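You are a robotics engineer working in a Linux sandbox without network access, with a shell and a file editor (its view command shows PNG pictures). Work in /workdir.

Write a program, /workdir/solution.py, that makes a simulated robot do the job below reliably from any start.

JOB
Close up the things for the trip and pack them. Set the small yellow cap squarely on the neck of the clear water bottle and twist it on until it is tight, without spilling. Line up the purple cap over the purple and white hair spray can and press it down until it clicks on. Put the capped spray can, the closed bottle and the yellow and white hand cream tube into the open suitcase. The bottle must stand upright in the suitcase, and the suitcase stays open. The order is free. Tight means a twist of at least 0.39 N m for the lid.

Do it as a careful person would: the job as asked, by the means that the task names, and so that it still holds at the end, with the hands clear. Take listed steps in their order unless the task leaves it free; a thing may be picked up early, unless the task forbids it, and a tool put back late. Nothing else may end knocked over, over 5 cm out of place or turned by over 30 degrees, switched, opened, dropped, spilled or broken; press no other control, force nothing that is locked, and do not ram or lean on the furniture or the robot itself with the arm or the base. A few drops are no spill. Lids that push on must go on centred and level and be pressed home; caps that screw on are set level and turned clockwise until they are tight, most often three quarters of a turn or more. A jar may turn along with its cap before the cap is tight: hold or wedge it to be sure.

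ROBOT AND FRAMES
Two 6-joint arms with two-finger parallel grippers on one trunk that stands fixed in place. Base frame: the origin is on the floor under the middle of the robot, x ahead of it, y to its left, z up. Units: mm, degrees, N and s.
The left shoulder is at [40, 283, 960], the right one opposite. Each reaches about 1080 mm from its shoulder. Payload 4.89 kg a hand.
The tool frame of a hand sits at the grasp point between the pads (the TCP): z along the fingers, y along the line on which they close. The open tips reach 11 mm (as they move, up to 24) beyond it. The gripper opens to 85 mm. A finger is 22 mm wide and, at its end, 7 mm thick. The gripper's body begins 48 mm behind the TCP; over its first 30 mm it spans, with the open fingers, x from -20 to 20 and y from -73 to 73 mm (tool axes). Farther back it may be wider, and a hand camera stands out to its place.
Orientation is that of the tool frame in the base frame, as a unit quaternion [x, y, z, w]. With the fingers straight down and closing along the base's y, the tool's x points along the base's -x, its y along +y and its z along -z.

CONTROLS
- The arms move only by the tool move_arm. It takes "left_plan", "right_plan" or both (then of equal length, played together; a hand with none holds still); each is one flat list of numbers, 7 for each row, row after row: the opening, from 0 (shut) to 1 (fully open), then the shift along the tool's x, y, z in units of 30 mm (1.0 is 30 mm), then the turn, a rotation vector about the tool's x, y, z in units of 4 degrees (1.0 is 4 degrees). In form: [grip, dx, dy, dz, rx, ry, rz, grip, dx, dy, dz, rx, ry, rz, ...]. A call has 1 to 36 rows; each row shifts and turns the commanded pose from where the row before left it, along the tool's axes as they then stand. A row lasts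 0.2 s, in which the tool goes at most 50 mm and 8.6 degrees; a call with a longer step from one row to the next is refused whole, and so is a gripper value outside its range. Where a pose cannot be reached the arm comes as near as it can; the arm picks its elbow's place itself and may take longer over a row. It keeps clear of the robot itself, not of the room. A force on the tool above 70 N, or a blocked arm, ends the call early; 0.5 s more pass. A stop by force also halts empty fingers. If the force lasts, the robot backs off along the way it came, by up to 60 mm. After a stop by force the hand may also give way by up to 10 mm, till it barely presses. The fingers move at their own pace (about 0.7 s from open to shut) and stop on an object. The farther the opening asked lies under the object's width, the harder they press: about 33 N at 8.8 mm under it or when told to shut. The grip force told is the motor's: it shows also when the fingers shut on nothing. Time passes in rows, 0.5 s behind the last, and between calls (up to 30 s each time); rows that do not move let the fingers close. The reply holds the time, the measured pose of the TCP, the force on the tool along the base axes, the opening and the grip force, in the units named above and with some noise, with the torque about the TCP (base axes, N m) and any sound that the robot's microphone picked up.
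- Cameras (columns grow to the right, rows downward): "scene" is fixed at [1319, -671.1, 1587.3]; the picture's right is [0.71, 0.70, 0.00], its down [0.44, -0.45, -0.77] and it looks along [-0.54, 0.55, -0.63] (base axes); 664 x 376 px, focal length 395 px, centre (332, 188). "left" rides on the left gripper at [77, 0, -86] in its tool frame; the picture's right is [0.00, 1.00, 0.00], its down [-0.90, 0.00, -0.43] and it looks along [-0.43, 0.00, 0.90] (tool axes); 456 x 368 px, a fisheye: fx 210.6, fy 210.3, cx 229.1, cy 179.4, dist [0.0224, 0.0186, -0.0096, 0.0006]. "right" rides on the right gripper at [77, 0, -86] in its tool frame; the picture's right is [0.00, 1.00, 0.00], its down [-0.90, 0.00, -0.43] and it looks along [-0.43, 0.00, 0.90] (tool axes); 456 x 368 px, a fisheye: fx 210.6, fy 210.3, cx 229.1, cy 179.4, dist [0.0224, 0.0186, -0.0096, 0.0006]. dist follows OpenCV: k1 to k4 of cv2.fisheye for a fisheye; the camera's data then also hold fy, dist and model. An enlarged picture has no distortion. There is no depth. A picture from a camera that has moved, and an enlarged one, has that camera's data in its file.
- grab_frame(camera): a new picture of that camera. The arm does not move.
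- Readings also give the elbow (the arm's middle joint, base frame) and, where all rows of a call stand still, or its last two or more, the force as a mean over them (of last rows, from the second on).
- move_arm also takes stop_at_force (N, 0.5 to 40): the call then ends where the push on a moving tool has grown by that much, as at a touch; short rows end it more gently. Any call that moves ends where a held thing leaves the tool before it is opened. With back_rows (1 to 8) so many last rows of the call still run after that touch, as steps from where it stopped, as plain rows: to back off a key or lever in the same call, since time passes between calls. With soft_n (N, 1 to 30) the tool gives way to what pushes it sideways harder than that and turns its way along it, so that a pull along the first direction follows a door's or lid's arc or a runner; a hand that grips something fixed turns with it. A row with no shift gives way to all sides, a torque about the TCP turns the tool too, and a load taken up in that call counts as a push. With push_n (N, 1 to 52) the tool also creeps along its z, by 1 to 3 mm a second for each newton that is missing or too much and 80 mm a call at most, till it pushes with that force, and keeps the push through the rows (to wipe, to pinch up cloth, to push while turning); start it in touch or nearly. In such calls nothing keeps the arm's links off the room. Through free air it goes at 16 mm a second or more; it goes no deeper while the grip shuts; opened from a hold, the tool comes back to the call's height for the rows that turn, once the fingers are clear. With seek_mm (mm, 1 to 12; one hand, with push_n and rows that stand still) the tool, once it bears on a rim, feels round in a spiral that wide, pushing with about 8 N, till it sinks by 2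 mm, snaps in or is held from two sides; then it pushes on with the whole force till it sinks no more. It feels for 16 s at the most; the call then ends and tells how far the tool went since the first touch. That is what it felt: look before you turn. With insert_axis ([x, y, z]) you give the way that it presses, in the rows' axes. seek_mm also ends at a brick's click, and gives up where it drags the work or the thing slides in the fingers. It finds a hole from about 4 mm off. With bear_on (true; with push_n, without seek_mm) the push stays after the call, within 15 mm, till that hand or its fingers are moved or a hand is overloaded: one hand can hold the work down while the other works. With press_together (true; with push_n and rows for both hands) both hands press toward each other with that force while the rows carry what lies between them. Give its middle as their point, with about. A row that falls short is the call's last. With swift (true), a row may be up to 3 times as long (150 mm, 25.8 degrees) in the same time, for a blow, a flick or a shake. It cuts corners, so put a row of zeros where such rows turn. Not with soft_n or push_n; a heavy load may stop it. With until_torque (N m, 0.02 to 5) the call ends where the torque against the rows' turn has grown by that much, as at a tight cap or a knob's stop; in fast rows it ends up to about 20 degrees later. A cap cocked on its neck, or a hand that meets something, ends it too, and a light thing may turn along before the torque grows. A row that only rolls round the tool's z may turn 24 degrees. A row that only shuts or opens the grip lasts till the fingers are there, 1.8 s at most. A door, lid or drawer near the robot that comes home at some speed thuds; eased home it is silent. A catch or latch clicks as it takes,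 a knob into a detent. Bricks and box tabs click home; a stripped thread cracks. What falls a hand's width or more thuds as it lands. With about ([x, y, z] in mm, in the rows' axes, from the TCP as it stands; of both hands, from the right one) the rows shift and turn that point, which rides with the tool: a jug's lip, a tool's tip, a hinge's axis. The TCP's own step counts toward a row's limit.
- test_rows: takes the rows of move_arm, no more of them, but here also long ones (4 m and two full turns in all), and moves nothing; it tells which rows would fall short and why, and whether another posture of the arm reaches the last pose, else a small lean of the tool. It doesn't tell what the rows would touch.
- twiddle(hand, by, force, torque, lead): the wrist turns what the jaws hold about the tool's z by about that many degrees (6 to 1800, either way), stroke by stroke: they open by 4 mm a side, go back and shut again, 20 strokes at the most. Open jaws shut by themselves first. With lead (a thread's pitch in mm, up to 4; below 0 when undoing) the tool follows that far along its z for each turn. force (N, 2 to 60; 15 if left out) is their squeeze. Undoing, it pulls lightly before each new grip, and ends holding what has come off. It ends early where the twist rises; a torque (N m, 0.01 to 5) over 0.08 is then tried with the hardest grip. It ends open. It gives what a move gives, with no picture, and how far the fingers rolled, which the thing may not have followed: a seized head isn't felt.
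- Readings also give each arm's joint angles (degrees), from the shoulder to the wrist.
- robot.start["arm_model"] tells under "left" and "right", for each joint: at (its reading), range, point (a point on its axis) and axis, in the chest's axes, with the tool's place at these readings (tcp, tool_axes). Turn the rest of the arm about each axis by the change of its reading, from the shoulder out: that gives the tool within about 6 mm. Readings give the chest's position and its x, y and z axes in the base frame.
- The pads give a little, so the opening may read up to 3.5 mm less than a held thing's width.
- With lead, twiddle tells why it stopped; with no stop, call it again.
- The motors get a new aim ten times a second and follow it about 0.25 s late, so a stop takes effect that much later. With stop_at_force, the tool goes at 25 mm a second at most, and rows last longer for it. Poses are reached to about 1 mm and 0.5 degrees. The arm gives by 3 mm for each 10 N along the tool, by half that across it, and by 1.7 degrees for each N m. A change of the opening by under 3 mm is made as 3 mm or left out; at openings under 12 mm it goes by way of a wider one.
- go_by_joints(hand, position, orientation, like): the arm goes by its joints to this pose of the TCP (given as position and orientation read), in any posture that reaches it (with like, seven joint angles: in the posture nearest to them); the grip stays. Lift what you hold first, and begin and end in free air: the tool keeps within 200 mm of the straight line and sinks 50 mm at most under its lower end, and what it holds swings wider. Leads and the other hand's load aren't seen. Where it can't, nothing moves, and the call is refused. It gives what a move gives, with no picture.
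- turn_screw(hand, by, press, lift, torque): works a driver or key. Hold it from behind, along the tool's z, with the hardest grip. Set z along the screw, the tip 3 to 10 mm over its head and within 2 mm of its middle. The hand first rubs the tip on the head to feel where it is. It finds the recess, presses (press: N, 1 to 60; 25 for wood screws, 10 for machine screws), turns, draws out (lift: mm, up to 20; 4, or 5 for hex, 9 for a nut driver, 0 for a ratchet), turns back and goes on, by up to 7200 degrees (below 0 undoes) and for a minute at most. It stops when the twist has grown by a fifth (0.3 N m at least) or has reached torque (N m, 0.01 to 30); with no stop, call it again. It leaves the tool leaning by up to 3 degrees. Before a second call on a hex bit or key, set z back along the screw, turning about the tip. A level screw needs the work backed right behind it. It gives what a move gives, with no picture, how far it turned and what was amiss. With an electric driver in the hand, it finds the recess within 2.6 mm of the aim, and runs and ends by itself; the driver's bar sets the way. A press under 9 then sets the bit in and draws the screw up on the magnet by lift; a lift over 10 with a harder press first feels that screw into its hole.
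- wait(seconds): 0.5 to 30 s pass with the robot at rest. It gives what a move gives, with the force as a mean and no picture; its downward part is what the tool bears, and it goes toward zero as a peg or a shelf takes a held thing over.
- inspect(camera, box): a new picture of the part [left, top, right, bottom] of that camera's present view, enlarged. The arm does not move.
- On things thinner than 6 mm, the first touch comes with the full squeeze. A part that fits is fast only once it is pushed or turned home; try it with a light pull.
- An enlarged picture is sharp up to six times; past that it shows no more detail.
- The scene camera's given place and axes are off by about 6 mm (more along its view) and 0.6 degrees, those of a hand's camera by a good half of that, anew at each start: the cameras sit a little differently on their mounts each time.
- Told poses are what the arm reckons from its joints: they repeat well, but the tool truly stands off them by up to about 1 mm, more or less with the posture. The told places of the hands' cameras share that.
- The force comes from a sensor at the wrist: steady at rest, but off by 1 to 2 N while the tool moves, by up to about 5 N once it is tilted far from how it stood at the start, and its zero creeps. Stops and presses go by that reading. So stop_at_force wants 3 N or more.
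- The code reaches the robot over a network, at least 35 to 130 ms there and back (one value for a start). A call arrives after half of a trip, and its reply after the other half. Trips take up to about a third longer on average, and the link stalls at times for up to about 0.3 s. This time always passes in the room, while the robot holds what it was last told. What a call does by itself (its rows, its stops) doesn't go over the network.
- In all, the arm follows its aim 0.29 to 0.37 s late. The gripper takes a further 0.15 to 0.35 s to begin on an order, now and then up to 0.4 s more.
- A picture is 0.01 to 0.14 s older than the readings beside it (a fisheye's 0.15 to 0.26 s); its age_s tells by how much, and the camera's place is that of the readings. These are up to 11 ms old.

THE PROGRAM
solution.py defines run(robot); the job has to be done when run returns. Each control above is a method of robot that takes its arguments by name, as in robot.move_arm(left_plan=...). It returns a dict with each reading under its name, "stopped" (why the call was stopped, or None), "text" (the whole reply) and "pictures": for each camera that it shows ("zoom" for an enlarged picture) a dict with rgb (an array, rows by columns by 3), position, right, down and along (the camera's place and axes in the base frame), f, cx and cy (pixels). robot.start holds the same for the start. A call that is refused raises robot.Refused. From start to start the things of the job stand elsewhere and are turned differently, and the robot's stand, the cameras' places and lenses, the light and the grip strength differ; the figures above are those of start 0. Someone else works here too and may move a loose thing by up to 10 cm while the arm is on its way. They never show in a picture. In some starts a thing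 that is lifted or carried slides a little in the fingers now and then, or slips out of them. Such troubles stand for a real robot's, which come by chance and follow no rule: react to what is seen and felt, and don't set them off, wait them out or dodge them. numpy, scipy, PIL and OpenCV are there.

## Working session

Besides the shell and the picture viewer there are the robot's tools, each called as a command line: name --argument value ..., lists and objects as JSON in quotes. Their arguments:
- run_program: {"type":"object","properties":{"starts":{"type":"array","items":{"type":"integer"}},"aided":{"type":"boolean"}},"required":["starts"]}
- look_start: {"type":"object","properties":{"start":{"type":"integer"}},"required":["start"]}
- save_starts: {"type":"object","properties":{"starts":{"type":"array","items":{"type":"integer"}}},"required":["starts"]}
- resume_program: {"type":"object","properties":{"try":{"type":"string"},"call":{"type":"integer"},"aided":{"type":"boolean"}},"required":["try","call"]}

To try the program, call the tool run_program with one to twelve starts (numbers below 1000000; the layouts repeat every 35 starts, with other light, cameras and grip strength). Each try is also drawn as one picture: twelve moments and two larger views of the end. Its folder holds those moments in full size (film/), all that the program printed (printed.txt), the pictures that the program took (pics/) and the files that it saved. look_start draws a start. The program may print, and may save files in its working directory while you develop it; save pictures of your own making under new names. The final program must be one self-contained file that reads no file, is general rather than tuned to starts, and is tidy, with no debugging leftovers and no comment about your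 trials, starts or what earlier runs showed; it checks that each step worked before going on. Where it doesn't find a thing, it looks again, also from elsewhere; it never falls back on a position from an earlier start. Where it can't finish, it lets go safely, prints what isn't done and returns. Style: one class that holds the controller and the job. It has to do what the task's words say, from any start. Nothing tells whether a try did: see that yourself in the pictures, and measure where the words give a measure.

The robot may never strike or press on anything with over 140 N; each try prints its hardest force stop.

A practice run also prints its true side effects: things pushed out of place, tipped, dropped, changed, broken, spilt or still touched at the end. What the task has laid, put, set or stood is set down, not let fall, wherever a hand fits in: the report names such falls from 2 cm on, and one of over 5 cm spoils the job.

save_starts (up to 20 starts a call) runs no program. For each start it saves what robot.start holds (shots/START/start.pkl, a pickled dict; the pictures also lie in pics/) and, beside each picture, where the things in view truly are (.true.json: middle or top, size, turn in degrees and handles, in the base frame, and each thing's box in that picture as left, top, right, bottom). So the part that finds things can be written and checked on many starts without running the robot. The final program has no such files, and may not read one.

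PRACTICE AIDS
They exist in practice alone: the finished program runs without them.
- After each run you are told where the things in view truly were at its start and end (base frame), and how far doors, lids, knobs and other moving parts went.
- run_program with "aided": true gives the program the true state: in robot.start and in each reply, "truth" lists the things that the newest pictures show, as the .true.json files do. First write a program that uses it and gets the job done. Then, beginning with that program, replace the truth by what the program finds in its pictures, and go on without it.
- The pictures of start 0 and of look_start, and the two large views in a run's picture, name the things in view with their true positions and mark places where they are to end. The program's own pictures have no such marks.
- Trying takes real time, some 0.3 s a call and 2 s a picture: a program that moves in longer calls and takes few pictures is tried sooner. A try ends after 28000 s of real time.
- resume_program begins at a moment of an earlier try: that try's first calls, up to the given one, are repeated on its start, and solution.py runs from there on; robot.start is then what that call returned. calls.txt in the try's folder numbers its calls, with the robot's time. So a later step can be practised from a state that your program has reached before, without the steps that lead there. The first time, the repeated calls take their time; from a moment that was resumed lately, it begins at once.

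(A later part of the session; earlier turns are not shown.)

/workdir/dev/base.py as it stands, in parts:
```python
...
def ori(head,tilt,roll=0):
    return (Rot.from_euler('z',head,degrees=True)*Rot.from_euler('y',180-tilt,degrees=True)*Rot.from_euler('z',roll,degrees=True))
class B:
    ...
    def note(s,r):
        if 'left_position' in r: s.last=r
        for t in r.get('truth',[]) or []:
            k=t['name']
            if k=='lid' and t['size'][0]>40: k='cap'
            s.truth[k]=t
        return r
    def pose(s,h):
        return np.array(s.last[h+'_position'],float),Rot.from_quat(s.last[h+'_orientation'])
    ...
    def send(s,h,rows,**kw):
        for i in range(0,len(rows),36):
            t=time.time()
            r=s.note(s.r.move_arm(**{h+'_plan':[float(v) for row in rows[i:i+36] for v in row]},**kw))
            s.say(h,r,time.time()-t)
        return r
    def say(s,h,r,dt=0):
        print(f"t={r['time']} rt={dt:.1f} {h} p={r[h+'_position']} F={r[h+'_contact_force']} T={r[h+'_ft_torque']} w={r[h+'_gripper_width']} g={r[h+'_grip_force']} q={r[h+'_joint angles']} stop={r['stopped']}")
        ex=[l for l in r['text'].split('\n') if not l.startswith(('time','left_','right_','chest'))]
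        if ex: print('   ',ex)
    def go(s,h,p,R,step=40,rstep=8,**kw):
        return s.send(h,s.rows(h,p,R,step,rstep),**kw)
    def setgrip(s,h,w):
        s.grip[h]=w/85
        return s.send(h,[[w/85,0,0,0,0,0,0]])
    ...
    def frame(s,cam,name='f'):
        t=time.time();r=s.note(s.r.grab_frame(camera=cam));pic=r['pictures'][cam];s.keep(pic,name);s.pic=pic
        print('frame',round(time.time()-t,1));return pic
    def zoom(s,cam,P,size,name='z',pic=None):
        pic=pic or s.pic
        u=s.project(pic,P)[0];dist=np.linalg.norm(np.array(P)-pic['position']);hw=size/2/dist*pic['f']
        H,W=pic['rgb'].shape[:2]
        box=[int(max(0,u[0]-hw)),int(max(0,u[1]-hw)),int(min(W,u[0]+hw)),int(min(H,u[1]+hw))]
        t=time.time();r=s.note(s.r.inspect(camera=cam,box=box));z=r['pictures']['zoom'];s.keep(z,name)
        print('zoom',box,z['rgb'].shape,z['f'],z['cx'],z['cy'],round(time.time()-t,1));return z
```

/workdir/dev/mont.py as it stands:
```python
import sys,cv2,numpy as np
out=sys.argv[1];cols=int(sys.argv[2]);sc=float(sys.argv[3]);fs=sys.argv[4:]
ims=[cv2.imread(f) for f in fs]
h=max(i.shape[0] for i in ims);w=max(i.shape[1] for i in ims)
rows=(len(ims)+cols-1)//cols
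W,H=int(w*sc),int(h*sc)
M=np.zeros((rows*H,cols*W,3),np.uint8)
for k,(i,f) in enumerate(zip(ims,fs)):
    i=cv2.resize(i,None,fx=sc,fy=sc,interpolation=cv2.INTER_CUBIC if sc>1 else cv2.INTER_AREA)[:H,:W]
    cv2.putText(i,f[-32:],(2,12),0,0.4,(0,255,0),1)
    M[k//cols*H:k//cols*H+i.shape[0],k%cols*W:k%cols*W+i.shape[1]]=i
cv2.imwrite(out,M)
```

```bash
cd /workdir; R=runs/004_start0; python3 dev/mont.py view/a.png 4 1 $R/00[1-9]*.png $R/01[0-3]*.png; cat $R/pics/003_right.json $R/pics/006_zoom.json
```

```text
{"position": [383.3, -141.1, 1005.7], "right": [-0.0028, 1.0, -0.0025], "down": [0.3306, 0.0033, 0.9437], "along": [0.9437, 0.0019, -0.3306], "f": 210.6, "cx": 229.1, "cy": 179.4, "fy": 210.3, "dist": [0.0224, 0.0186, -0.0096, 0.0006], "model": "fisheye", "age_s": 0.17}{"position": [383.4, -141.0, 1005.8], "right": [-0.0028, 1.0, -0.0031], "down": [0.3318, 0.0039, 0.9433], "along": [0.9433, 0.0017, -0.3318], "f": 1701.1, "cx": 821.1, "cy": 610.9, "age_s": 0.188}
```

View /workdir/view/a.png

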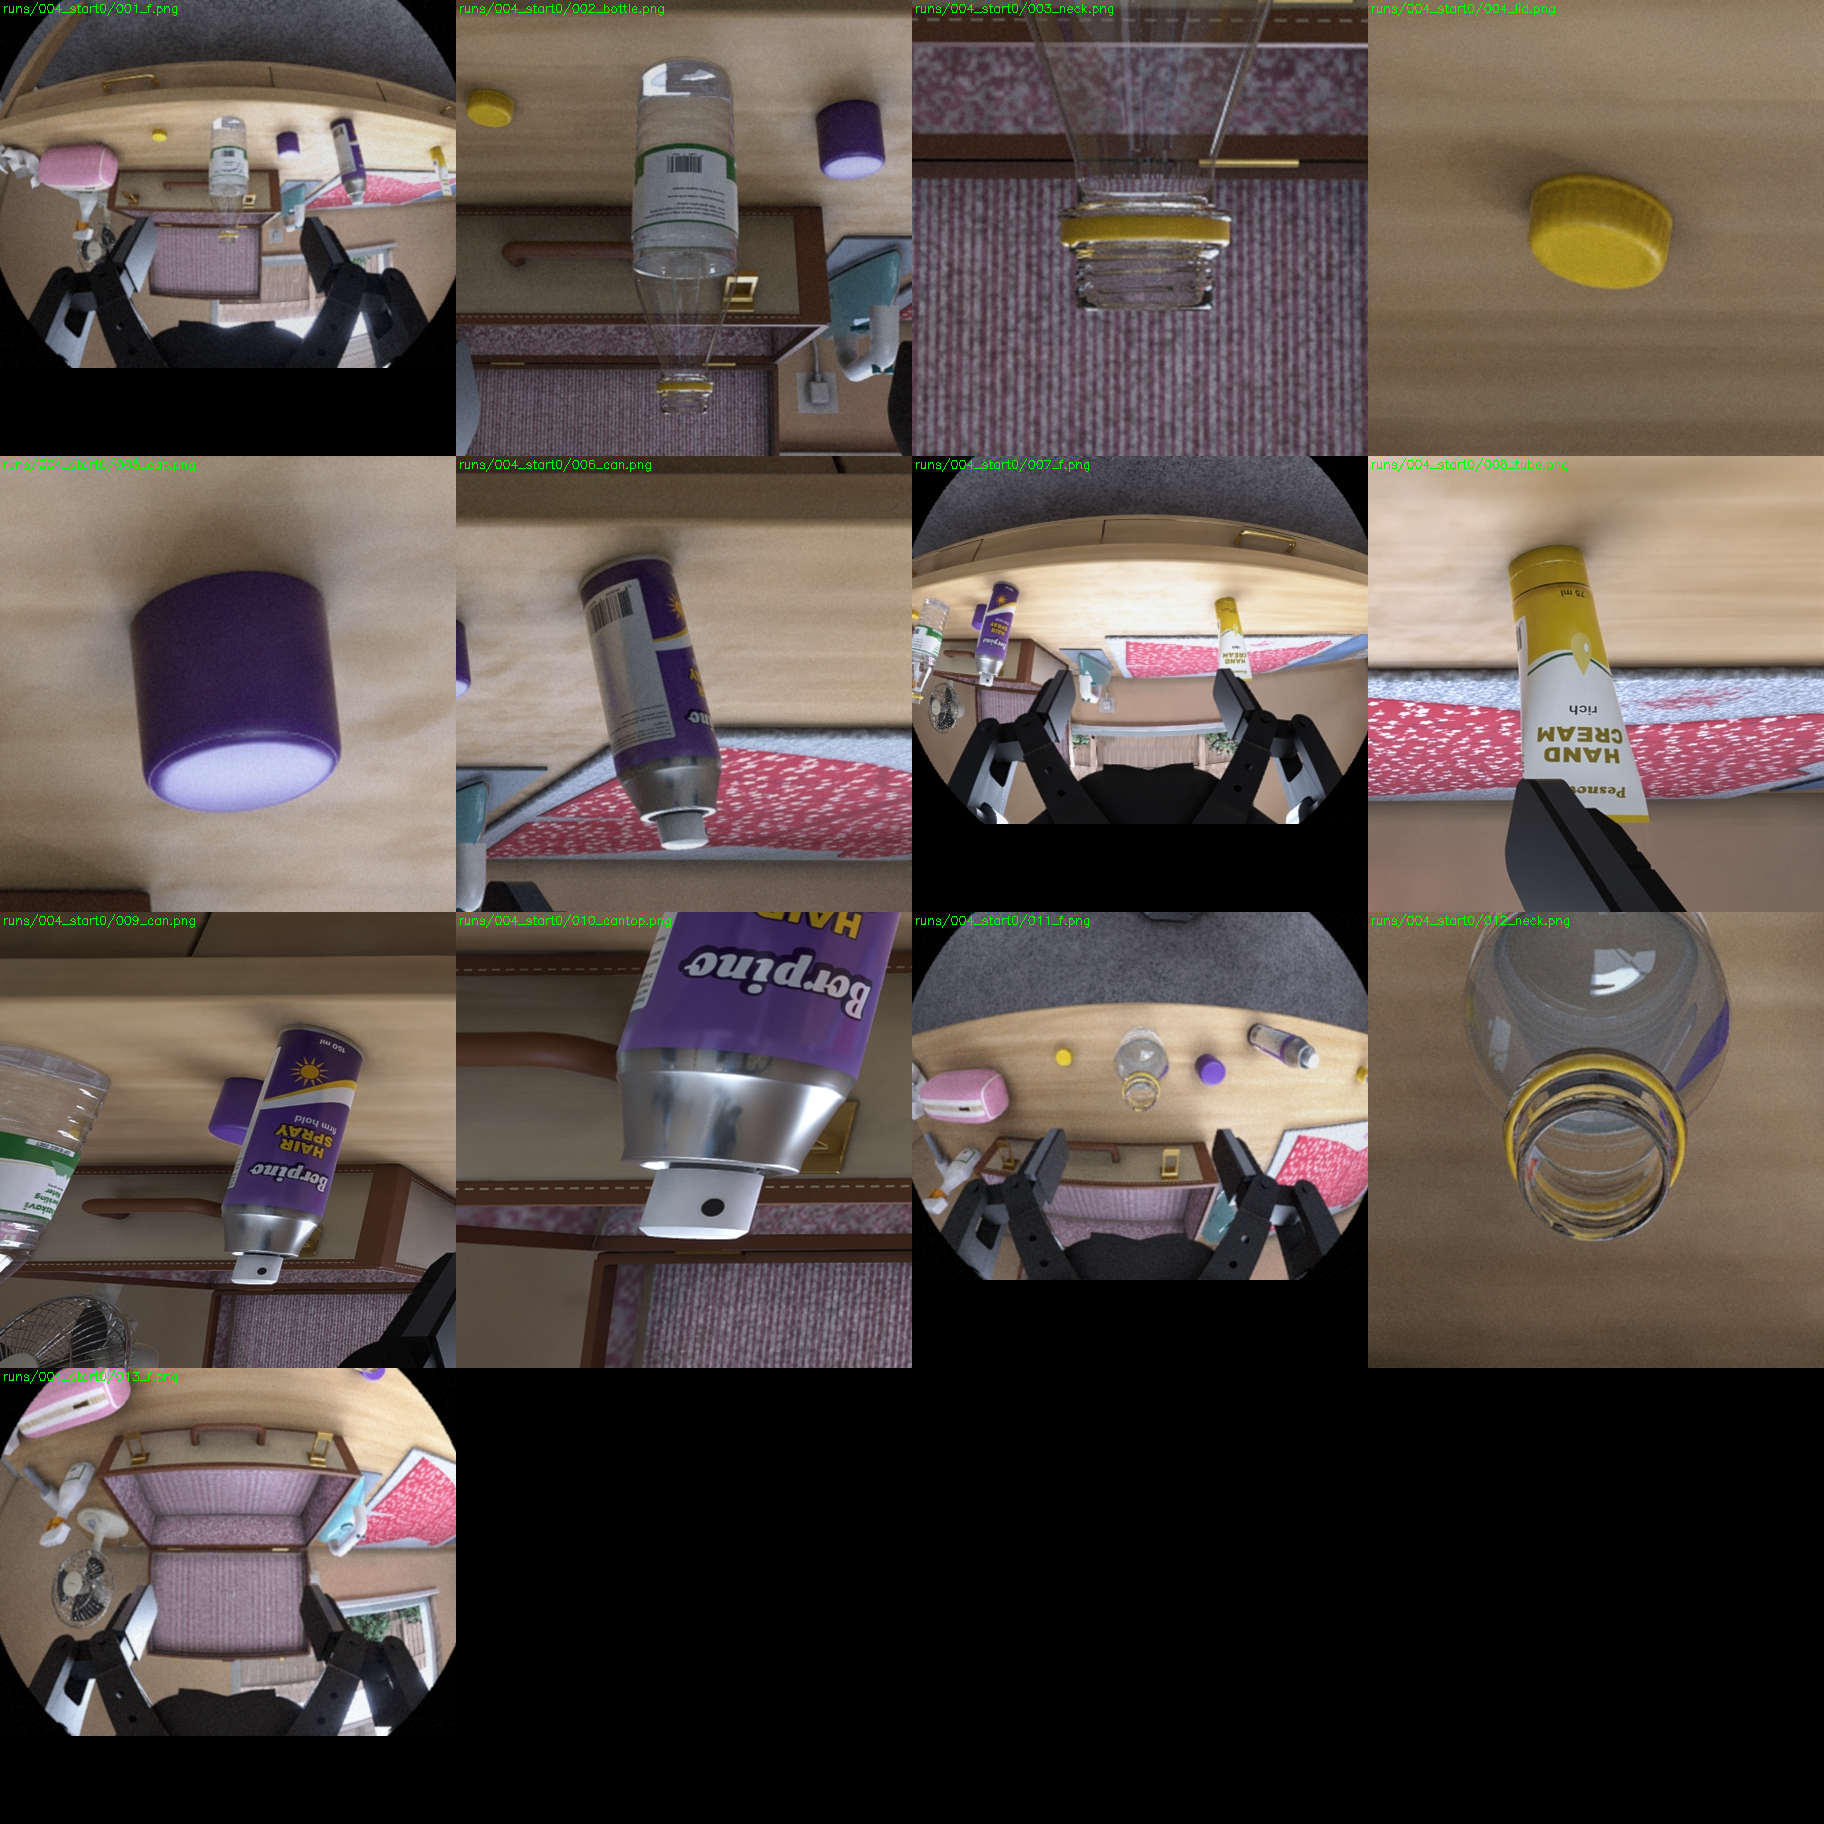

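```bash
cd /workdir; cat > dev/util.py <<'E'
import pickle,numpy as np,cv2,sys
def project(pic,P):
    d=np.asarray(P,float)-pic['position']
    x,y,z=d@pic['right'],d@pic['down'],d@pic['along']
    if pic.get('model')=='fisheye':
        r=np.hypot(x,y)+1e-9;th=np.arctan2(r,z);k=pic['dist']
        td=th*(1+k[0]*th**2+k[1]*th**4+k[2]*th**6+k[3]*th**8)
        return np.stack([pic['cx']+pic['f']*td*x/r,pic['cy']+pic['fy']*td*y/r],-1)
    return np.stack([pic['cx']+pic['f']*x/z,pic['cy']+pic['f']*y/z],-1)
def ortho(pic,xy,z0,z1,hw,sc,grid=10):
    d=np.array(xy)-pic['position'][:2];d/=np.linalg.norm(d);l=np.array([d[1],-d[0]])
    u,z=np.meshgrid(np.arange(-hw,hw,1/sc),np.arange(z1,z0,-1/sc))
    P=np.stack([xy[0]+u*l[0],xy[1]+u*l[1],z+780],-1)
    uv=project(pic,P).astype(np.float32)
    im=cv2.remap(pic['rgb'][...,::-1].copy(),uv[...,0],uv[...,1],cv2.INTER_CUBIC)
    ov=im.copy()
    for zz in range(int(np.ceil(z0/grid))*grid,z1,grid):
        y=int((z1-zz)*sc);cv2.line(ov,(0,y),(im.shape[1],y),(0,255,0),1);cv2.putText(im,str(zz),(0,y),0,0.4,(0,255,0));cv2.putText(ov,str(zz),(0,y),0,0.4,(0,255,0))
    for uu in range(-hw//grid*grid,hw,grid):
        x=int((uu+hw)*sc);cv2.line(ov,(x,0),(x,im.shape[0]),(0,255,0) if uu else (0,0,255),1)
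    return cv2.addWeighted(im,.7,ov,.3,0)
def hcat(ims):
    h=max(i.shape[0] for i in ims)
    return np.hstack([np.pad(i,((0,h-i.shape[0]),(0,4),(0,0))) for i in ims])
def vcat(ims):
    w=max(i.shape[1] for i in ims)
    return np.vstack([np.pad(i,((0,4),(0,w-i.shape[1]),(0,0))) for i in ims])
E
python3 - <<'E'
import sys;sys.path.insert(0,'dev')
from util import *
L=lambda n:pickle.load(open(f'runs/004_start0/{n}.pkl','rb'))[0]
ims=[ortho(L('002_bottle'),(717,-141),-20,220,40,3.5),ortho(L('003_neck'),(717,-141),170,220,25,9,5),ortho(L('009_can'),(696,76),-10,170,35,4),ortho(L('010_cantop'),(696,76),110,170,30,7,5),ortho(L('008_tube'),(755,448),-10,150,40,4)]
cv2.imwrite('view/a.png',hcat(ims))
E
```

```text
(no output)
```

View /workdir/view/a.png

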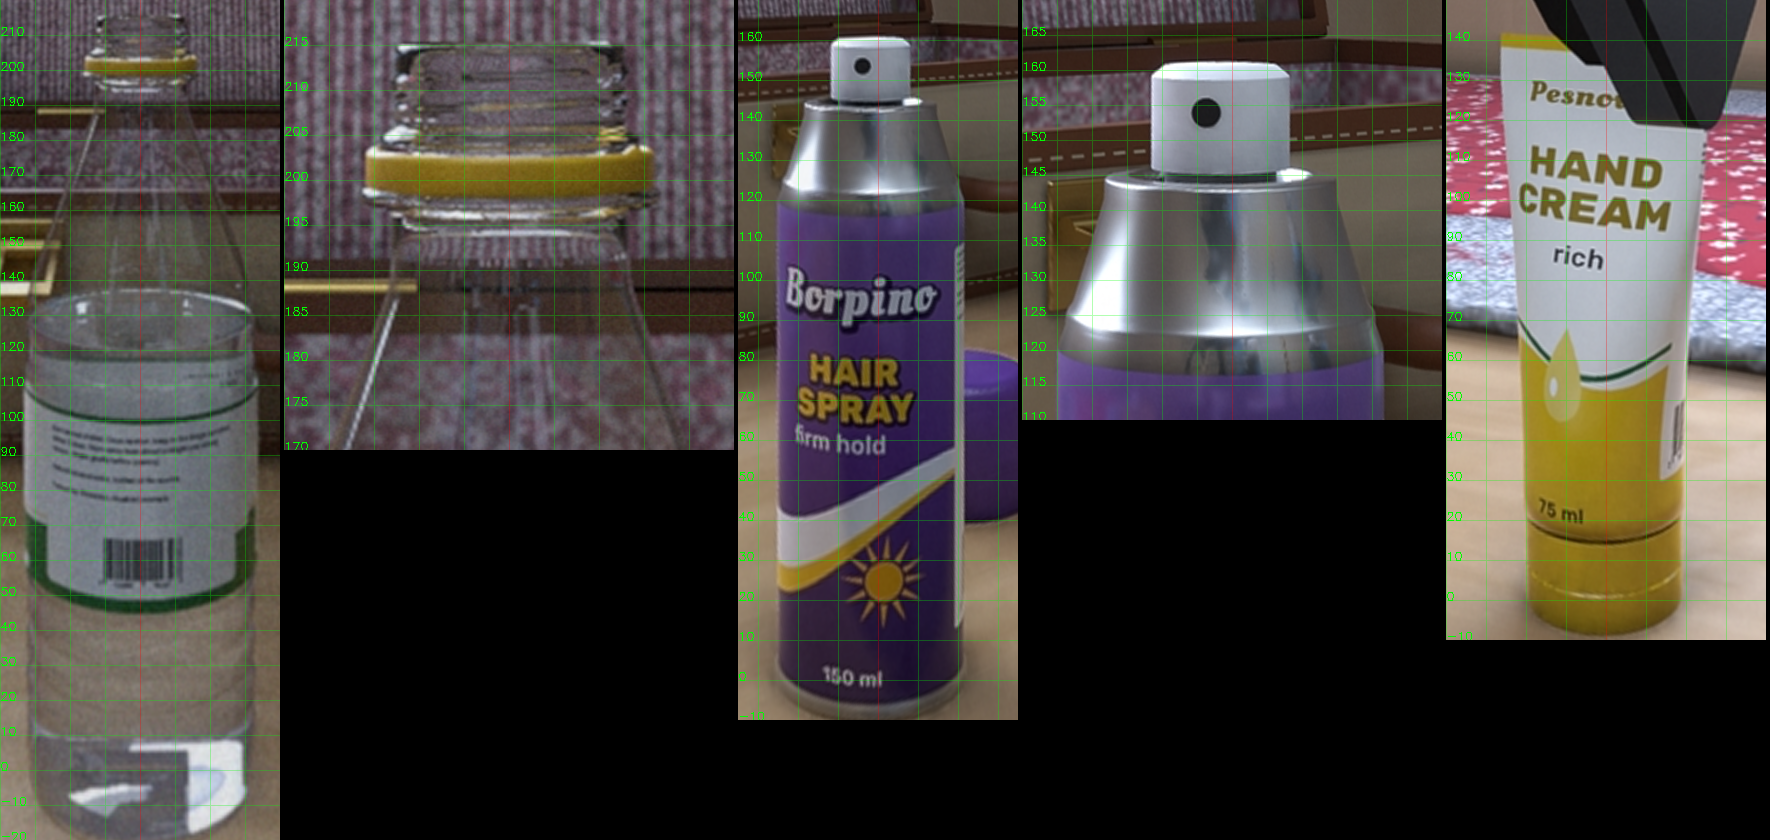

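```bash
cd /workdir
sed -i 's/print(f"t={r\[.time.\]} rt={dt:.1f} {h} p=/print(f"t={r['"'time'"']} {h[0]} p=/; s/ q={r\[h+._joint angles.\]} stop/ q7={r[h+'"'_joint angles'"'][6]} stop/' dev/base.py
sed -i "s/('time','left_','right_','chest')/('time','left_','right_','chest','right joints','left joints')/" dev/base.py
cat > dev/e2.py <<'E'
def run(robot):
    b=B(robot)
    R=ori(0,0)
    b.go('right',[690,-340,1050],R)
    b.go('right',[690,-340,812],R)
    for w in (85,60,48,32,0):
        b.setgrip('right',w)
        b.go('right',[690,-340,785],R,step=2,stop_at_force=4)
        b.go('right',[690,-340,812],R)
    b.setgrip('right',55)
    b.go('right',[740,-280,860],R)
    b.go('right',[740,-280,805],R)
    b.frame('right');b.zoom('right',[740,-280,786],80,'lid')
    b.setgrip('right',0)
    b.go('right',[740,-280,1050],R)
    b.frame('right');b.zoom('right',[740,-280,1031],80,'lid')
    L=ori(-32,60)
    p=np.array([717,-141,875.]);z=L.apply([0,0,1])
    b.go('left',p-z*110+[0,0,120],L)
    b.go('left',p-z*110,L)
    b.go('left',p,L,step=20)
    b.frame('left')
    b.setgrip('left',58)
    R=ori(0,0,-120)
    b.go('right',[717,-141,1035],R)
    b.frame('right');b.zoom('right',[717,-141,995],80,'neck')
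    b.frame('scene');b.zoom('scene',[717,-141,950],400,'sc')
    b.go('right',[717,-141,1005],R,step=2,stop_at_force=5)
    b.frame('right');b.zoom('right',[717,-141,995],80,'neck')
    for i in range(9):
        r=b.send('right',[[0,0,0,0,0,0,2.5]]*3,push_n=8,until_torque=0.5)
        b.say('left',r)
        if r['stopped']: break
    b.frame('right');b.zoom('right',[717,-141,995],80,'neck')
    print(b.truth)
E
cat dev/base.py dev/e2.py > solution.py
```

```text
(no output)
```

run_program --starts '[0]' --aided true

```text
start 0: the program ran to its end; ended at 61 s after 50 calls; force stops 0; side effects: water bottle is still touched; water bottle/cap is still touched; picture: runs/005_start0/film.png
truly, at the start (base frame, mm): water bottle middle [717.0, -141.0, 886.0], turned 151.0 degrees; hair spray can middle [696.0, 76.0, 857.0], turned -143.0 degrees; weekend case top [1100.0, -250.0, 786.0], turned 0.0 degrees; hand cream tube middle [755.0, 448.0, 850.0], turned -97.0 degrees; hair spray button middle [696.0, 76.0, 931.0], slid to -0.0 (shut 0.0, open 3.0); lid middle [740.0, -280.0, 786.0], turned 0.0 degrees
truly, at the end (base frame, mm): water bottle middle [717.0, -141.0, 886.0], turned 143.0 degrees; hair spray can middle [696.0, 76.0, 857.0], turned -143.0 degrees; weekend case top [1100.0, -250.0, 786.0], turned 0.0 degrees; hand cream tube middle [755.0, 448.0, 850.0], turned -97.0 degrees; lid middle [717.0, -141.0, 990.0], turned -149.0 degrees; lid middle [760.0, -20.0, 801.0], turned 0.0 degrees; left hasp middle [894.0, -90.0, 873.0], turned to 100.0 degrees (shut 0.0, open 100.0); hair spray button middle [696.0, 76.0, 931.0], slid to -0.0 (shut 0.0, open 3.0); right hasp middle [894.0, -410.0, 873.0], turned to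 100.0 degrees (shut 0.0, open 100.0); right table drawer middle [880.0, -350.0, 664.0], slid to -0.0 (shut 0.0, open 340.0); weekend case middle [1076.0, -250.0, 842.0], turned 0.0 degrees; wash bag middle [800.0, -530.0, 822.0]
truly, parts that move: hair spray button slides from 0 (shut) to 3 (open) mm: -0 at the start, -0 to -0 on the way, -0 at the end; right hasp turns from 0 (shut) to 100 (open) degrees: 100 at the start, 100 to 100 on the way, 100 at the end; left hasp turns from 0 (shut) to 100 (open) degrees: 100 at the start, 100 to 100 on the way, 100 at the end; right table drawer slides from 0 (shut) to 340 (open) mm: -0 at the start, -0 to -0 on the way, -0 at the end
e', 'centre': [717.0, -141.0, 886.0], 'size': [64.0, 64.0, 213.0], 'yaw': 143.0, 'tilt': 0, 'foot_top_z': [780.0, 993.0]}, 'hair spray can': {'name': 'hair spray can', 'centre': [696.0, 76.0, 857.0], 'size': [48.0, 48.0, 154.0], 'yaw': -143.0, 'tilt': 0, 'foot_top_z': [780.0, 934.0]}, 'weekend case': {'name': 'weekend case', 'centre': [1076.0, -250.0, 842.0], 'size': [378.0, 500.0, 125.0], 'yaw': 0.0, 'tilt': 0, 'foot_top_z': [780.0, 905.0], 'handles': [[900.0, -250.0, 840.0]]}, 'hand cream tube': {'name': 'hand cream tube', 'centre': [755.0, 448.0, 850.0], 'size': [62.0, 40.0, 140.0], 'yaw': -97.0, 'tilt': 0, 'foot_top_z': [780.0, 920.0]}, 'hair spray button': {'name': 'hair spray button', 'centre': [696.0, 76.0, 931.0], 'handles': [[696.0, 76.0, 938.0]], 'moves': 'slides', 'axis': [0.0, 0.0, -1.0], 'now': -0.0, 'shut_open': [0.0, 3.0]}, 'lid': {'name': 'lid', 'centre': [717.0, -141.0, 990.0], 'size': [32.0, 32.0, 13.0], 'yaw': -149.0, 'tilt': 0, 'foot_top_z': [984.0, 997.0]}, 'right hasp': {'name': 'right hasp', 'centre': [894.0, -410.0, 873.0], 'handles': [[883.0, -410.0, 870.0]], 'moves':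 'turns', 'axis': [0.0, -1.0, 0.0], 'pivot': [929.0, -410.0, 879.0], 'now': 100.0, 'shut_open': [0.0, 100.0]}, 'wash bag': {'name': 'wash bag', 'centre': [800.0, -530.0, 822.0], 'corners': [[839.0, -425.0, 830.0], [761.0, -426.0, 830.0], [761.0, -635.0, 830.0], [839.0, -634.0, 830.0]], 'top_z': 883.0}, 'left hasp': {'name': 'left hasp', 'centre': [894.0, -90.0, 873.0], 'handles': [[883.0, -90.0, 870.0]], 'moves': 'turns', 'axis': [0.0, -1.0, 0.0], 'pivot': [929.0, -90.0, 879.0], 'now': 100.0, 'shut_open': [0.0, 100.0]}, 'cap': {'name': 'lid', 'centre': [760.0, -20.0, 801.0], 'size': [48.0, 48.0, 43.0], 'yaw': 0.0, 'tilt': 0, 'foot_top_z': [780.0, 823.0]}, 'right table drawer': {'name': 'right table drawer', 'centre': [880.0, -350.0, 664.0], 'handles': [[666.0, -350.0, 688.0]], 'moves': 'slides', 'axis': [-1.0, 0.0, 0.0], 'now': -0.0, 'shut_open': [0.0, 340.0]}, 'crumpled wrapping paper': {'name': 'crumpled wrapping paper', 'centre': [781.0, -770.0, 814.0], 'corners': [[806.0, -687.0, 837.0], [694.0, -777.0, 813.0], [782.0, -852.0, 815.0], [866.0, -757.0, 815.0]], 'top_z': 885.0, 'own_corners': [[751.0, -771.0, 857.0], [804.0, -789.0, 857.0], [827.0, -737.0, 885.0], [755.0, -747.0, 852.0]], 'lies_open': 0.35}, 'water mister': {'name': 'water mister', 'centre': [1020.0, -650.0, 892.0], 'size': [99.0, 52.0, 225.0], 'yaw': 100.0, 'tilt': 0, 'foot_top_z': [780.0, 1005.0]}}
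```

```bash
cd /workdir; R=runs/005_start0; cut -c1-260 $R/printed.txt | head -n -1; python3 dev/mont.py view/a.png 4 0.8 $R/00[1-9]*.png $R/01[0-3]*.png
```

```text
t=2.1 r p=[690.2, -340.1, 1049.7] F=[-0.8, 0.5, 0.1] T=[-0.07, -0.1, 0.0] w=85.1 g=0.0 q7=-5.0 stop=None
t=3.9 r p=[690.1, -340.2, 812.1] F=[-0.1, 0.6, 0.3] T=[-0.08, -0.04, 0.0] w=85.1 g=0.0 q7=-5.0 stop=None
t=4.8 r p=[690.3, -340.4, 812.1] F=[-0.1, 0.4, 0.1] T=[-0.05, -0.02, 0.01] w=85.1 g=0.1 q7=-5.0 stop=None
t=8.2 r p=[690.3, -340.4, 790.5] F=[0.3, 0.1, 0.3] T=[-0.04, 0.03, 0.01] w=85.1 g=0.1 q7=-5.0 stop=stopped in row 14 (right hand): the force on the tool changed by as much as was asked; the commanded pose now lies on the row's line, as far along as the tool go
    ["stopped in row 14 (right hand): the force on the tool changed by as much as was asked; the commanded pose now lies on the row's line, as far along as the tool got"]
t=9.1 r p=[690.5, -340.4, 812.0] F=[0.4, -0.2, 0.5] T=[0.03, 0.04, -0.02] w=85.1 g=0.1 q7=-5.0 stop=None
t=10.5 r p=[690.4, -340.3, 812.1] F=[0.3, 0.2, 0.0] T=[-0.03, 0.04, -0.02] w=60.5 g=0.1 q7=-5.0 stop=None
t=13.0 r p=[690.4, -340.1, 798.7] F=[-0.2, 0.5, 0.6] T=[-0.08, -0.01, 0.02] w=60.5 g=0.1 q7=-5.0 stop=stopped in row 10 (right hand): the force on the tool changed by as much as was asked; the commanded pose now lies on the row's line, as far along as the tool
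    ["stopped in row 10 (right hand): the force on the tool changed by as much as was asked; the commanded pose now lies on the row's line, as far along as the tool got"]
t=13.9 r p=[690.2, -340.0, 811.3] F=[-0.5, 0.0, 0.1] T=[-0.01, -0.06, -0.03] w=60.5 g=0.1 q7=-5.0 stop=None
t=15.2 r p=[690.2, -340.0, 811.3] F=[-0.4, 0.4, 0.1] T=[-0.06, -0.06, -0.03] w=48.4 g=0.1 q7=-5.0 stop=None
t=17.3 r p=[690.0, -340.1, 801.0] F=[0.4, 0.0, 0.8] T=[0.0, 0.03, 0.01] w=48.4 g=0.0 q7=-4.9 stop=stopped in row 8 (right hand): the force on the tool changed by as much as was asked; the commanded pose now lies on the row's line, as far along as the tool got
    ["stopped in row 8 (right hand): the force on the tool changed by as much as was asked; the commanded pose now lies on the row's line, as far along as the tool got"]
t=18.2 r p=[689.7, -340.0, 812.0] F=[0.1, 0.3, 0.1] T=[-0.04, 0.02, -0.02] w=48.4 g=0.0 q7=-4.9 stop=None
t=19.6 r p=[689.7, -340.0, 812.0] F=[0.2, 0.1, 0.2] T=[-0.01, 0.02, -0.02] w=32.4 g=0.0 q7=-4.9 stop=None
t=21.6 r p=[689.5, -339.7, 803.2] F=[0.3, 0.3, 0.6] T=[-0.04, 0.02, 0.0] w=32.4 g=0.0 q7=-4.9 stop=stopped in row 7 (right hand): the force on the tool changed by as much as was asked; the commanded pose now lies on the row's line, as far along as the tool got
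    ["stopped in row 7 (right hand): the force on the tool changed by as much as was asked; the commanded pose now lies on the row's line, as far along as the tool got"]
t=22.5 r p=[690.3, -340.6, 811.8] F=[0.3, 0.0, -0.2] T=[0.0, 0.05, -0.01] w=32.4 g=0.0 q7=-5.0 stop=None
t=23.8 r p=[690.4, -340.5, 811.9] F=[-0.1, -0.1, -0.2] T=[0.01, -0.03, -0.02] w=0.0 g=24.2 q7=-5.0 stop=None
t=25.7 r p=[690.1, -340.3, 803.5] F=[0.4, 0.5, 1.5] T=[-0.04, 0.04, 0.01] w=0.0 g=24.5 q7=-5.0 stop=stopped in row 7 (right hand): the force on the tool changed by as much as was asked; the commanded pose now lies on the row's line, as far along as the tool go
    ["stopped in row 7 (right hand): the force on the tool changed by as much as was asked; the commanded pose now lies on the row's line, as far along as the tool got"]
t=26.6 r p=[690.6, -339.7, 812.2] F=[0.1, -0.1, -0.3] T=[0.02, 0.01, -0.01] w=0.0 g=24.4 q7=-4.9 stop=None
t=28.0 r p=[690.5, -339.9, 812.1] F=[0.0, 0.5, -0.2] T=[-0.07, 0.0, -0.01] w=55.6 g=0.0 q7=-4.8 stop=None
t=29.6 r p=[739.6, -279.0, 860.4] F=[-0.3, 0.4, -0.2] T=[-0.07, -0.06, -0.01] w=55.6 g=0.1 q7=0.5 stop=None
t=30.6 r p=[740.3, -280.8, 804.3] F=[-0.2, 0.6, 0.6] T=[-0.08, -0.02, 0.02] w=55.6 g=0.1 q7=0.5 stop=None
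frame 0.7
zoom [165, 155, 295, 284] (456, 456, 3) 659.9 224.3 83.5 0.6
t=32.2 r p=[740.3, -280.7, 804.5] F=[0.1, 0.7, 0.6] T=[-0.11, 0.02, 0.02] w=31.1 g=33.1 q7=0.5 stop=None
t=34.3 r p=[740.1, -280.0, 1050.3] F=[0.1, 0.0, -0.5] T=[0.0, 0.01, -0.02] w=31.1 g=32.2 q7=0.5 stop=None
frame 0.8
zoom [165, 155, 293, 283] (456, 456, 3) 672.1 228.0 83.3 0.6
t=36.9 l p=[635.6, -90.3, 1049.4] F=[0.3, -1.1, 0.3] T=[0.21, 0.01, 0.26] w=85.1 g=0.1 q7=-0.3 stop=None
t=38.2 l p=[636.7, -91.2, 930.4] F=[0.3, -2.2, 0.7] T=[0.32, 0.04, 0.39] w=85.1 g=0.0 q7=-0.2 stop=None
t=40.0 l p=[717.8, -141.2, 874.5] F=[0.8, -1.7, 0.5] T=[0.27, 0.06, 0.3] w=85.1 g=0.0 q7=-0.6 stop=None
frame 1.0
t=41.4 l p=[717.8, -141.0, 874.7] F=[0.4, -1.1, 0.8] T=[0.2, -0.05, 0.32] w=61.9 g=12.7 q7=-0.5 stop=None
t=45.2 r p=[717.5, -141.1, 1035.0] F=[0.2, 1.0, -0.4] T=[-0.14, 0.02, -0.01] w=31.1 g=32.6 q7=-107.8 stop=None
frame 1.0
zoom [171, 143, 284, 257] (456, 456, 3) 794.1 234.7 142.2 1.1
frame 0.8
zoom [232, 105, 386, 259] (376, 664, 3) 964.6 388.2 202.6 0.8
t=49.4 r p=[717.2, -140.9, 1011.0] F=[0.0, -0.1, 0.8] T=[0.01, -0.01, 0.01] w=31.1 g=32.5 q7=-107.7 stop=stopped in row 16 (right hand): the force on the tool changed by as much as was asked; the commanded pose now lies on the row's line, as far along as the t
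    ["stopped in row 16 (right hand): the force on the tool changed by as much as was asked; the commanded pose now lies on the row's line, as far along as the tool got"]
frame 0.8
zoom [161, 154, 292, 286] (456, 456, 3) 652.0 237.5 82.5 0.9
t=50.8 r p=[717.2, -140.8, 1010.7] F=[-0.8, -0.4, 7.7] T=[-0.05, 0.08, 0.04] w=31.1 g=32.5 q7=-77.9 stop=None
t=50.8 l p=[717.7, -141.0, 874.7] F=[0.6, -0.5, 1.3] T=[0.23, 0.16, 0.26] w=61.9 g=12.2 q7=-0.5 stop=None
t=52.0 r p=[717.2, -140.9, 1010.2] F=[-0.1, -0.1, 5.9] T=[0.1, -0.01, 0.02] w=31.1 g=33.2 q7=-47.8 stop=None
t=52.0 l p=[717.7, -140.9, 874.7] F=[0.3, -0.2, 0.9] T=[0.24, 0.12, 0.27] w=61.9 g=12.3 q7=-0.5 stop=None
t=53.3 r p=[717.2, -141.0, 1009.9] F=[-0.4, -0.2, 7.1] T=[-0.02, 0.15, 0.02] w=31.1 g=33.1 q7=-17.9 stop=None
t=53.3 l p=[717.7, -141.0, 874.7] F=[1.3, -0.5, 0.6] T=[0.17, 0.06, 0.19] w=61.9 g=12.0 q7=-0.6 stop=None
t=54.6 r p=[717.4, -141.2, 1009.7] F=[-1.1, -0.3, 7.5] T=[-0.06, 0.08, 0.03] w=31.1 g=32.9 q7=12.2 stop=None
t=54.6 l p=[717.7, -140.9, 874.7] F=[0.7, -1.0, 0.6] T=[0.17, 0.06, 0.22] w=61.9 g=12.4 q7=-0.5 stop=None
t=55.8 r p=[717.3, -141.5, 1009.3] F=[-0.8, -0.3, 8.3] T=[-0.13, 0.12, 0.02] w=31.1 g=32.5 q7=42.2 stop=None
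t=55.8 l p=[717.7, -141.0, 874.7] F=[1.0, -1.0, 0.9] T=[0.23, 0.12, 0.24] w=61.9 g=12.4 q7=-0.6 stop=None
t=57.1 r p=[717.2, -141.4, 1008.8] F=[-0.8, -0.4, 7.8] T=[-0.03, 0.17, 0.03] w=31.1 g=32.4 q7=72.0 stop=None
t=57.1 l p=[717.7, -141.0, 874.7] F=[0.4, -1.2, 0.4] T=[0.22, 0.05, 0.28] w=61.9 g=12.2 q7=-0.6 stop=None
t=58.3 r p=[717.4, -141.2, 1008.5] F=[-1.6, -1.6, 6.4] T=[0.0, 0.17, 0.02] w=31.1 g=32.9 q7=102.2 stop=None
t=58.3 l p=[717.8, -140.8, 874.7] F=[0.5, -0.4, 0.4] T=[0.14, 0.07, 0.27] w=62.5 g=11.7 q7=-0.5 stop=None
t=59.6 r p=[717.5, -141.3, 1008.2] F=[-0.8, -1.2, 5.7] T=[-0.03, 0.22, 0.04] w=31.1 g=33.1 q7=132.1 stop=None
t=59.6 l p=[717.9, -140.8, 874.7] F=[1.3, -0.1, 0.7] T=[0.16, 0.1, 0.26] w=62.5 g=12.4 q7=-0.5 stop=None
t=61.1 r p=[716.7, -141.1, 1008.1] F=[-1.8, 0.0, 6.6] T=[-0.06, 0.05, 0.37] w=31.1 g=32.7 q7=161.5 stop=None
t=61.1 l p=[718.4, -141.1, 874.6] F=[3.1, -0.7, 0.0] T=[0.21, -0.03, 0.02] w=61.9 g=11.9 q7=-0.9 stop=None
frame 1.2
zoom [162, 154, 297, 289] (456, 456, 3) 628.5 226.3 81.8 1.0
```

View /workdir/view/a.png

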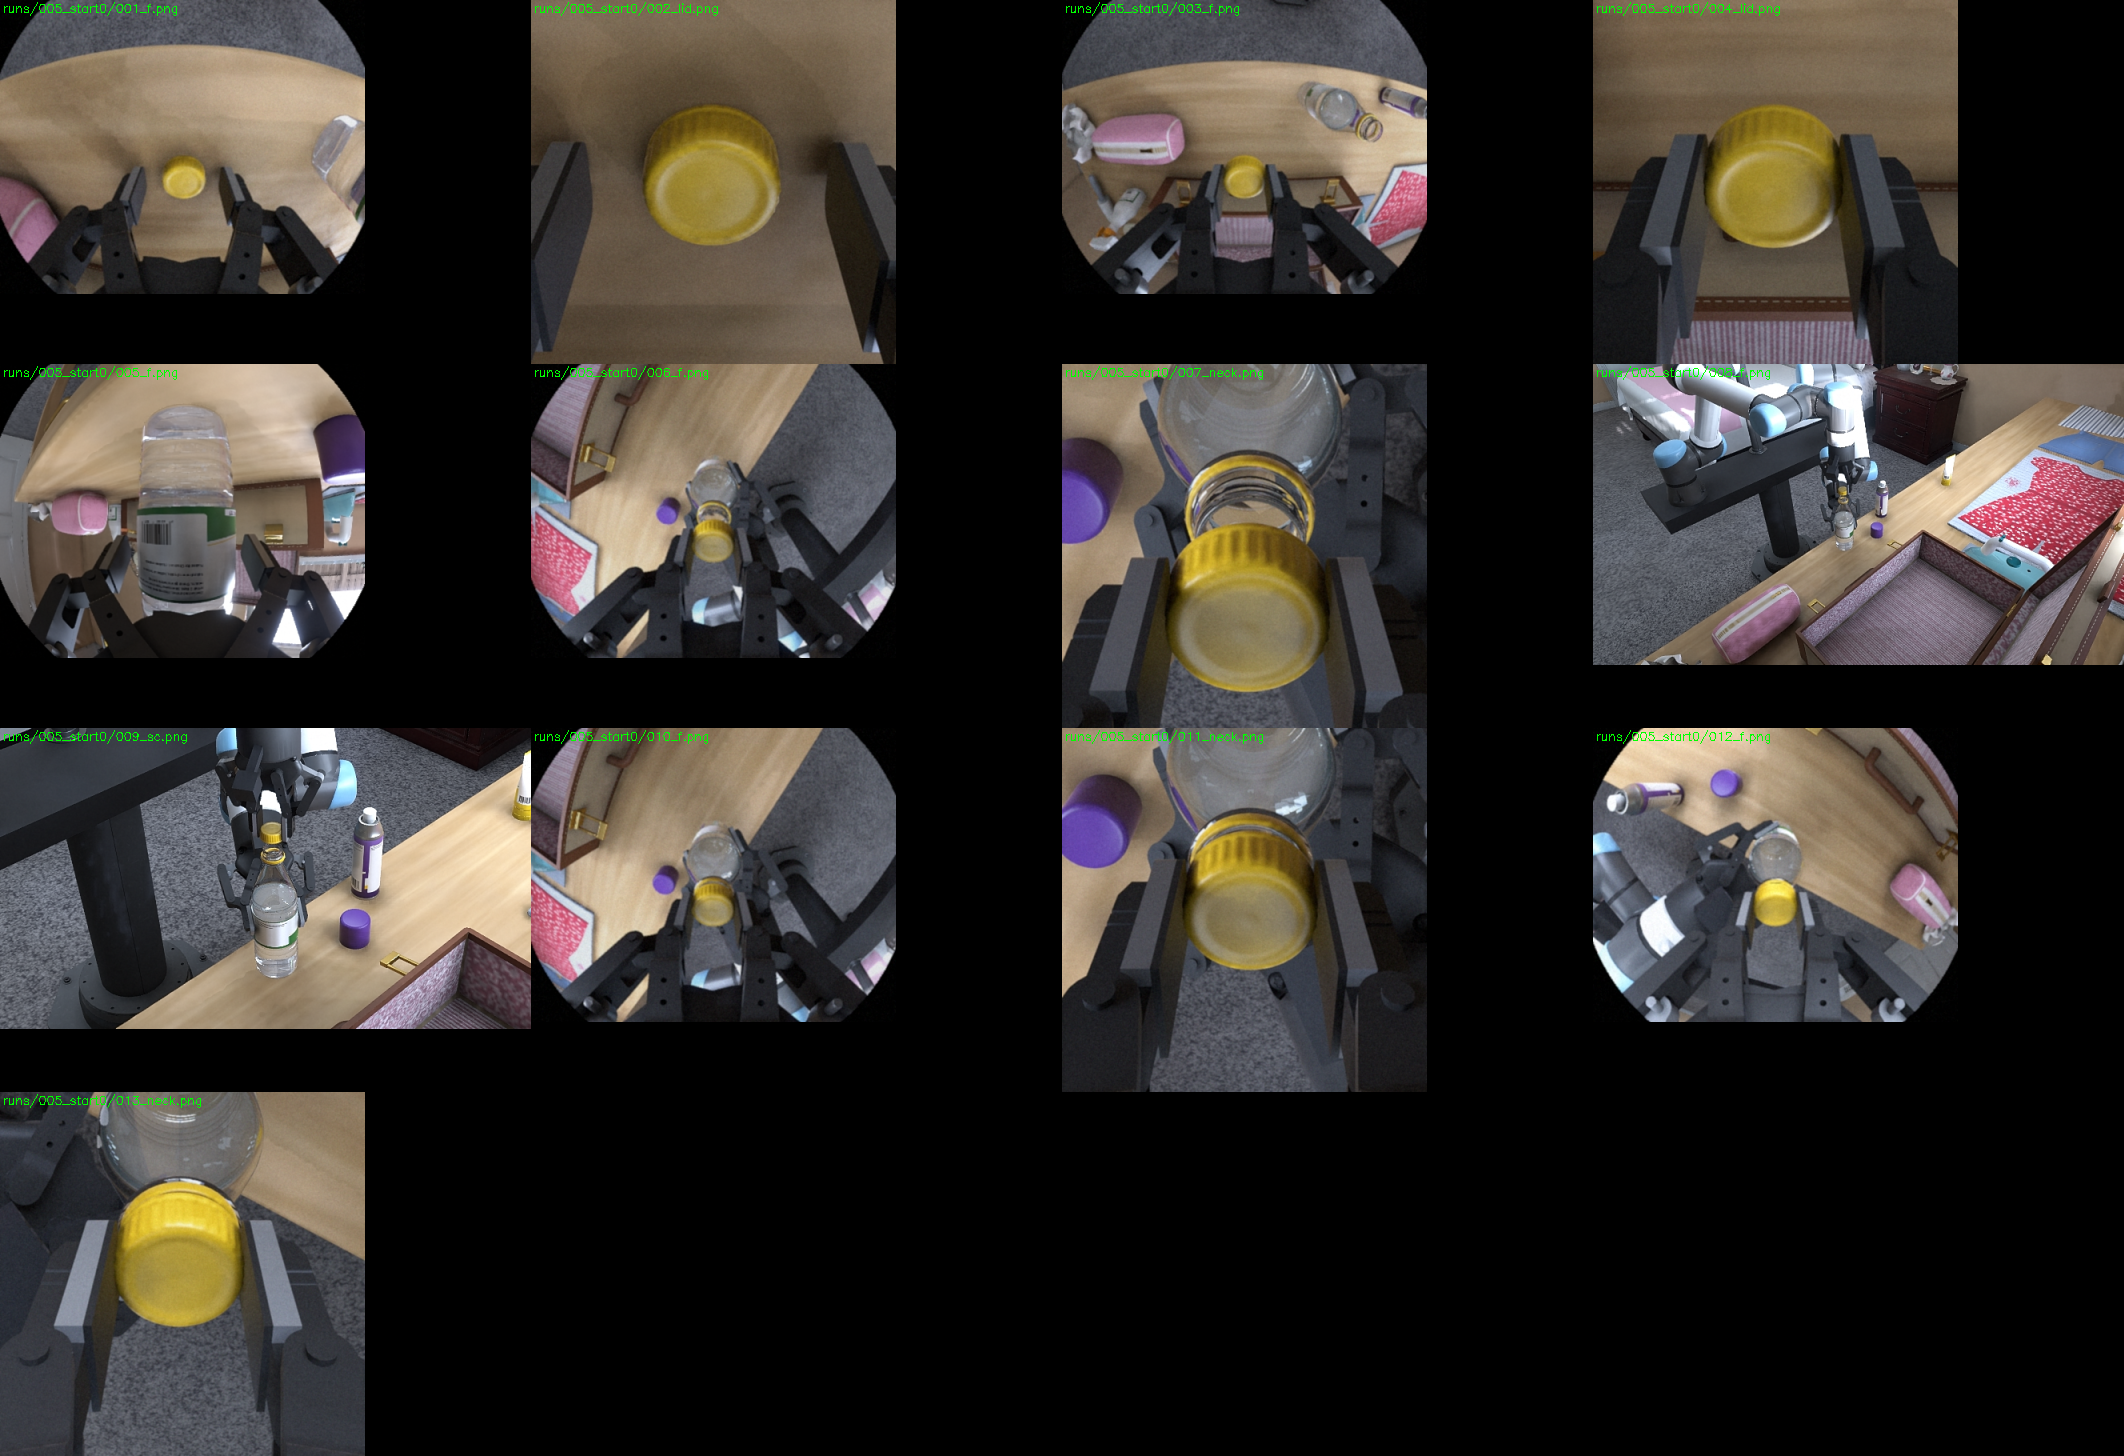

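```bash
cd /workdir
sed -i 's/stop={r\[.stopped.\]}")/"+("STOP" if r["stopped"] else ""))/; s/^        print(.frame.,round(time.time()-t,1));return pic/        return pic/; s/^        print(.zoom.,box.*$/        return z/' dev/base.py
cat > dev/e3.py <<'E'
def run(robot):
    b=B(robot)
    b.grip['left']=58/85
    b.setgrip('right',44)
    b.send('right',[[44/85,0,0,0,0,0,-5]]*8)
    b.setgrip('left',52)
    b.setgrip('right',0)
    for i in range(14):
        r=b.send('right',[[0,0,0,0,0,0,1],[0,0,0,0,0,0,0],[0,0,0,0,0,0,0]])
        r=b.note(robot.grab_frame(camera='scene'))
        print('   L',r['left_ft_torque'],r['left_grip_force'],[(t['name'],t['yaw']) for t in r['truth'] if t['name'] in('lid','water bottle')])
    b.setgrip('right',60);b.setgrip('left',85)
    p,R=b.pose('right');b.go('right',p+[0,0,60],R)
    p,L=b.pose('left');b.go('left',p-L.apply([0,0,120]),L);b.go('left',[500,200,1100],ori(0,20))
    R=ori(0,0,90)
    b.setgrip('right',70)
    b.go('right',[760,-20,1050],R)
    b.go('right',[760,-20,825],R)
    b.setgrip('right',0)
    b.go('right',[760,-20,1010],R)
    b.go('right',[698,76,1010],R)
    b.frame('right');b.zoom('right',[696,76,950],110,'can')
    b.go('right',[698,76,970],R)
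    b.go('right',[698,76,940],R,step=2,stop_at_force=5)
    for i in range(12):
        r=b.send('right',[[0,0,0,1.5/30,0,0,0],[0,0,0,0,0,0,0]])
        if r['right_contact_force'][2]>40:break
    b.setgrip('right',70)
    p,R=b.pose('right');b.go('right',p+[0,0,60],R)
    b.frame('right');b.zoom('right',[696,76,920],110,'can')
    b.frame('scene');b.zoom('scene',[696,76,870],200,'can')
E
cat dev/base.py dev/e3.py > solution.py; tail -5 runs/005_start0/calls.txt
```

```text
46 58.3 s move_arm
47 59.6 s move_arm
48 61.1 s move_arm
49 61.1 s grab_frame
50 61.2 s inspect
```

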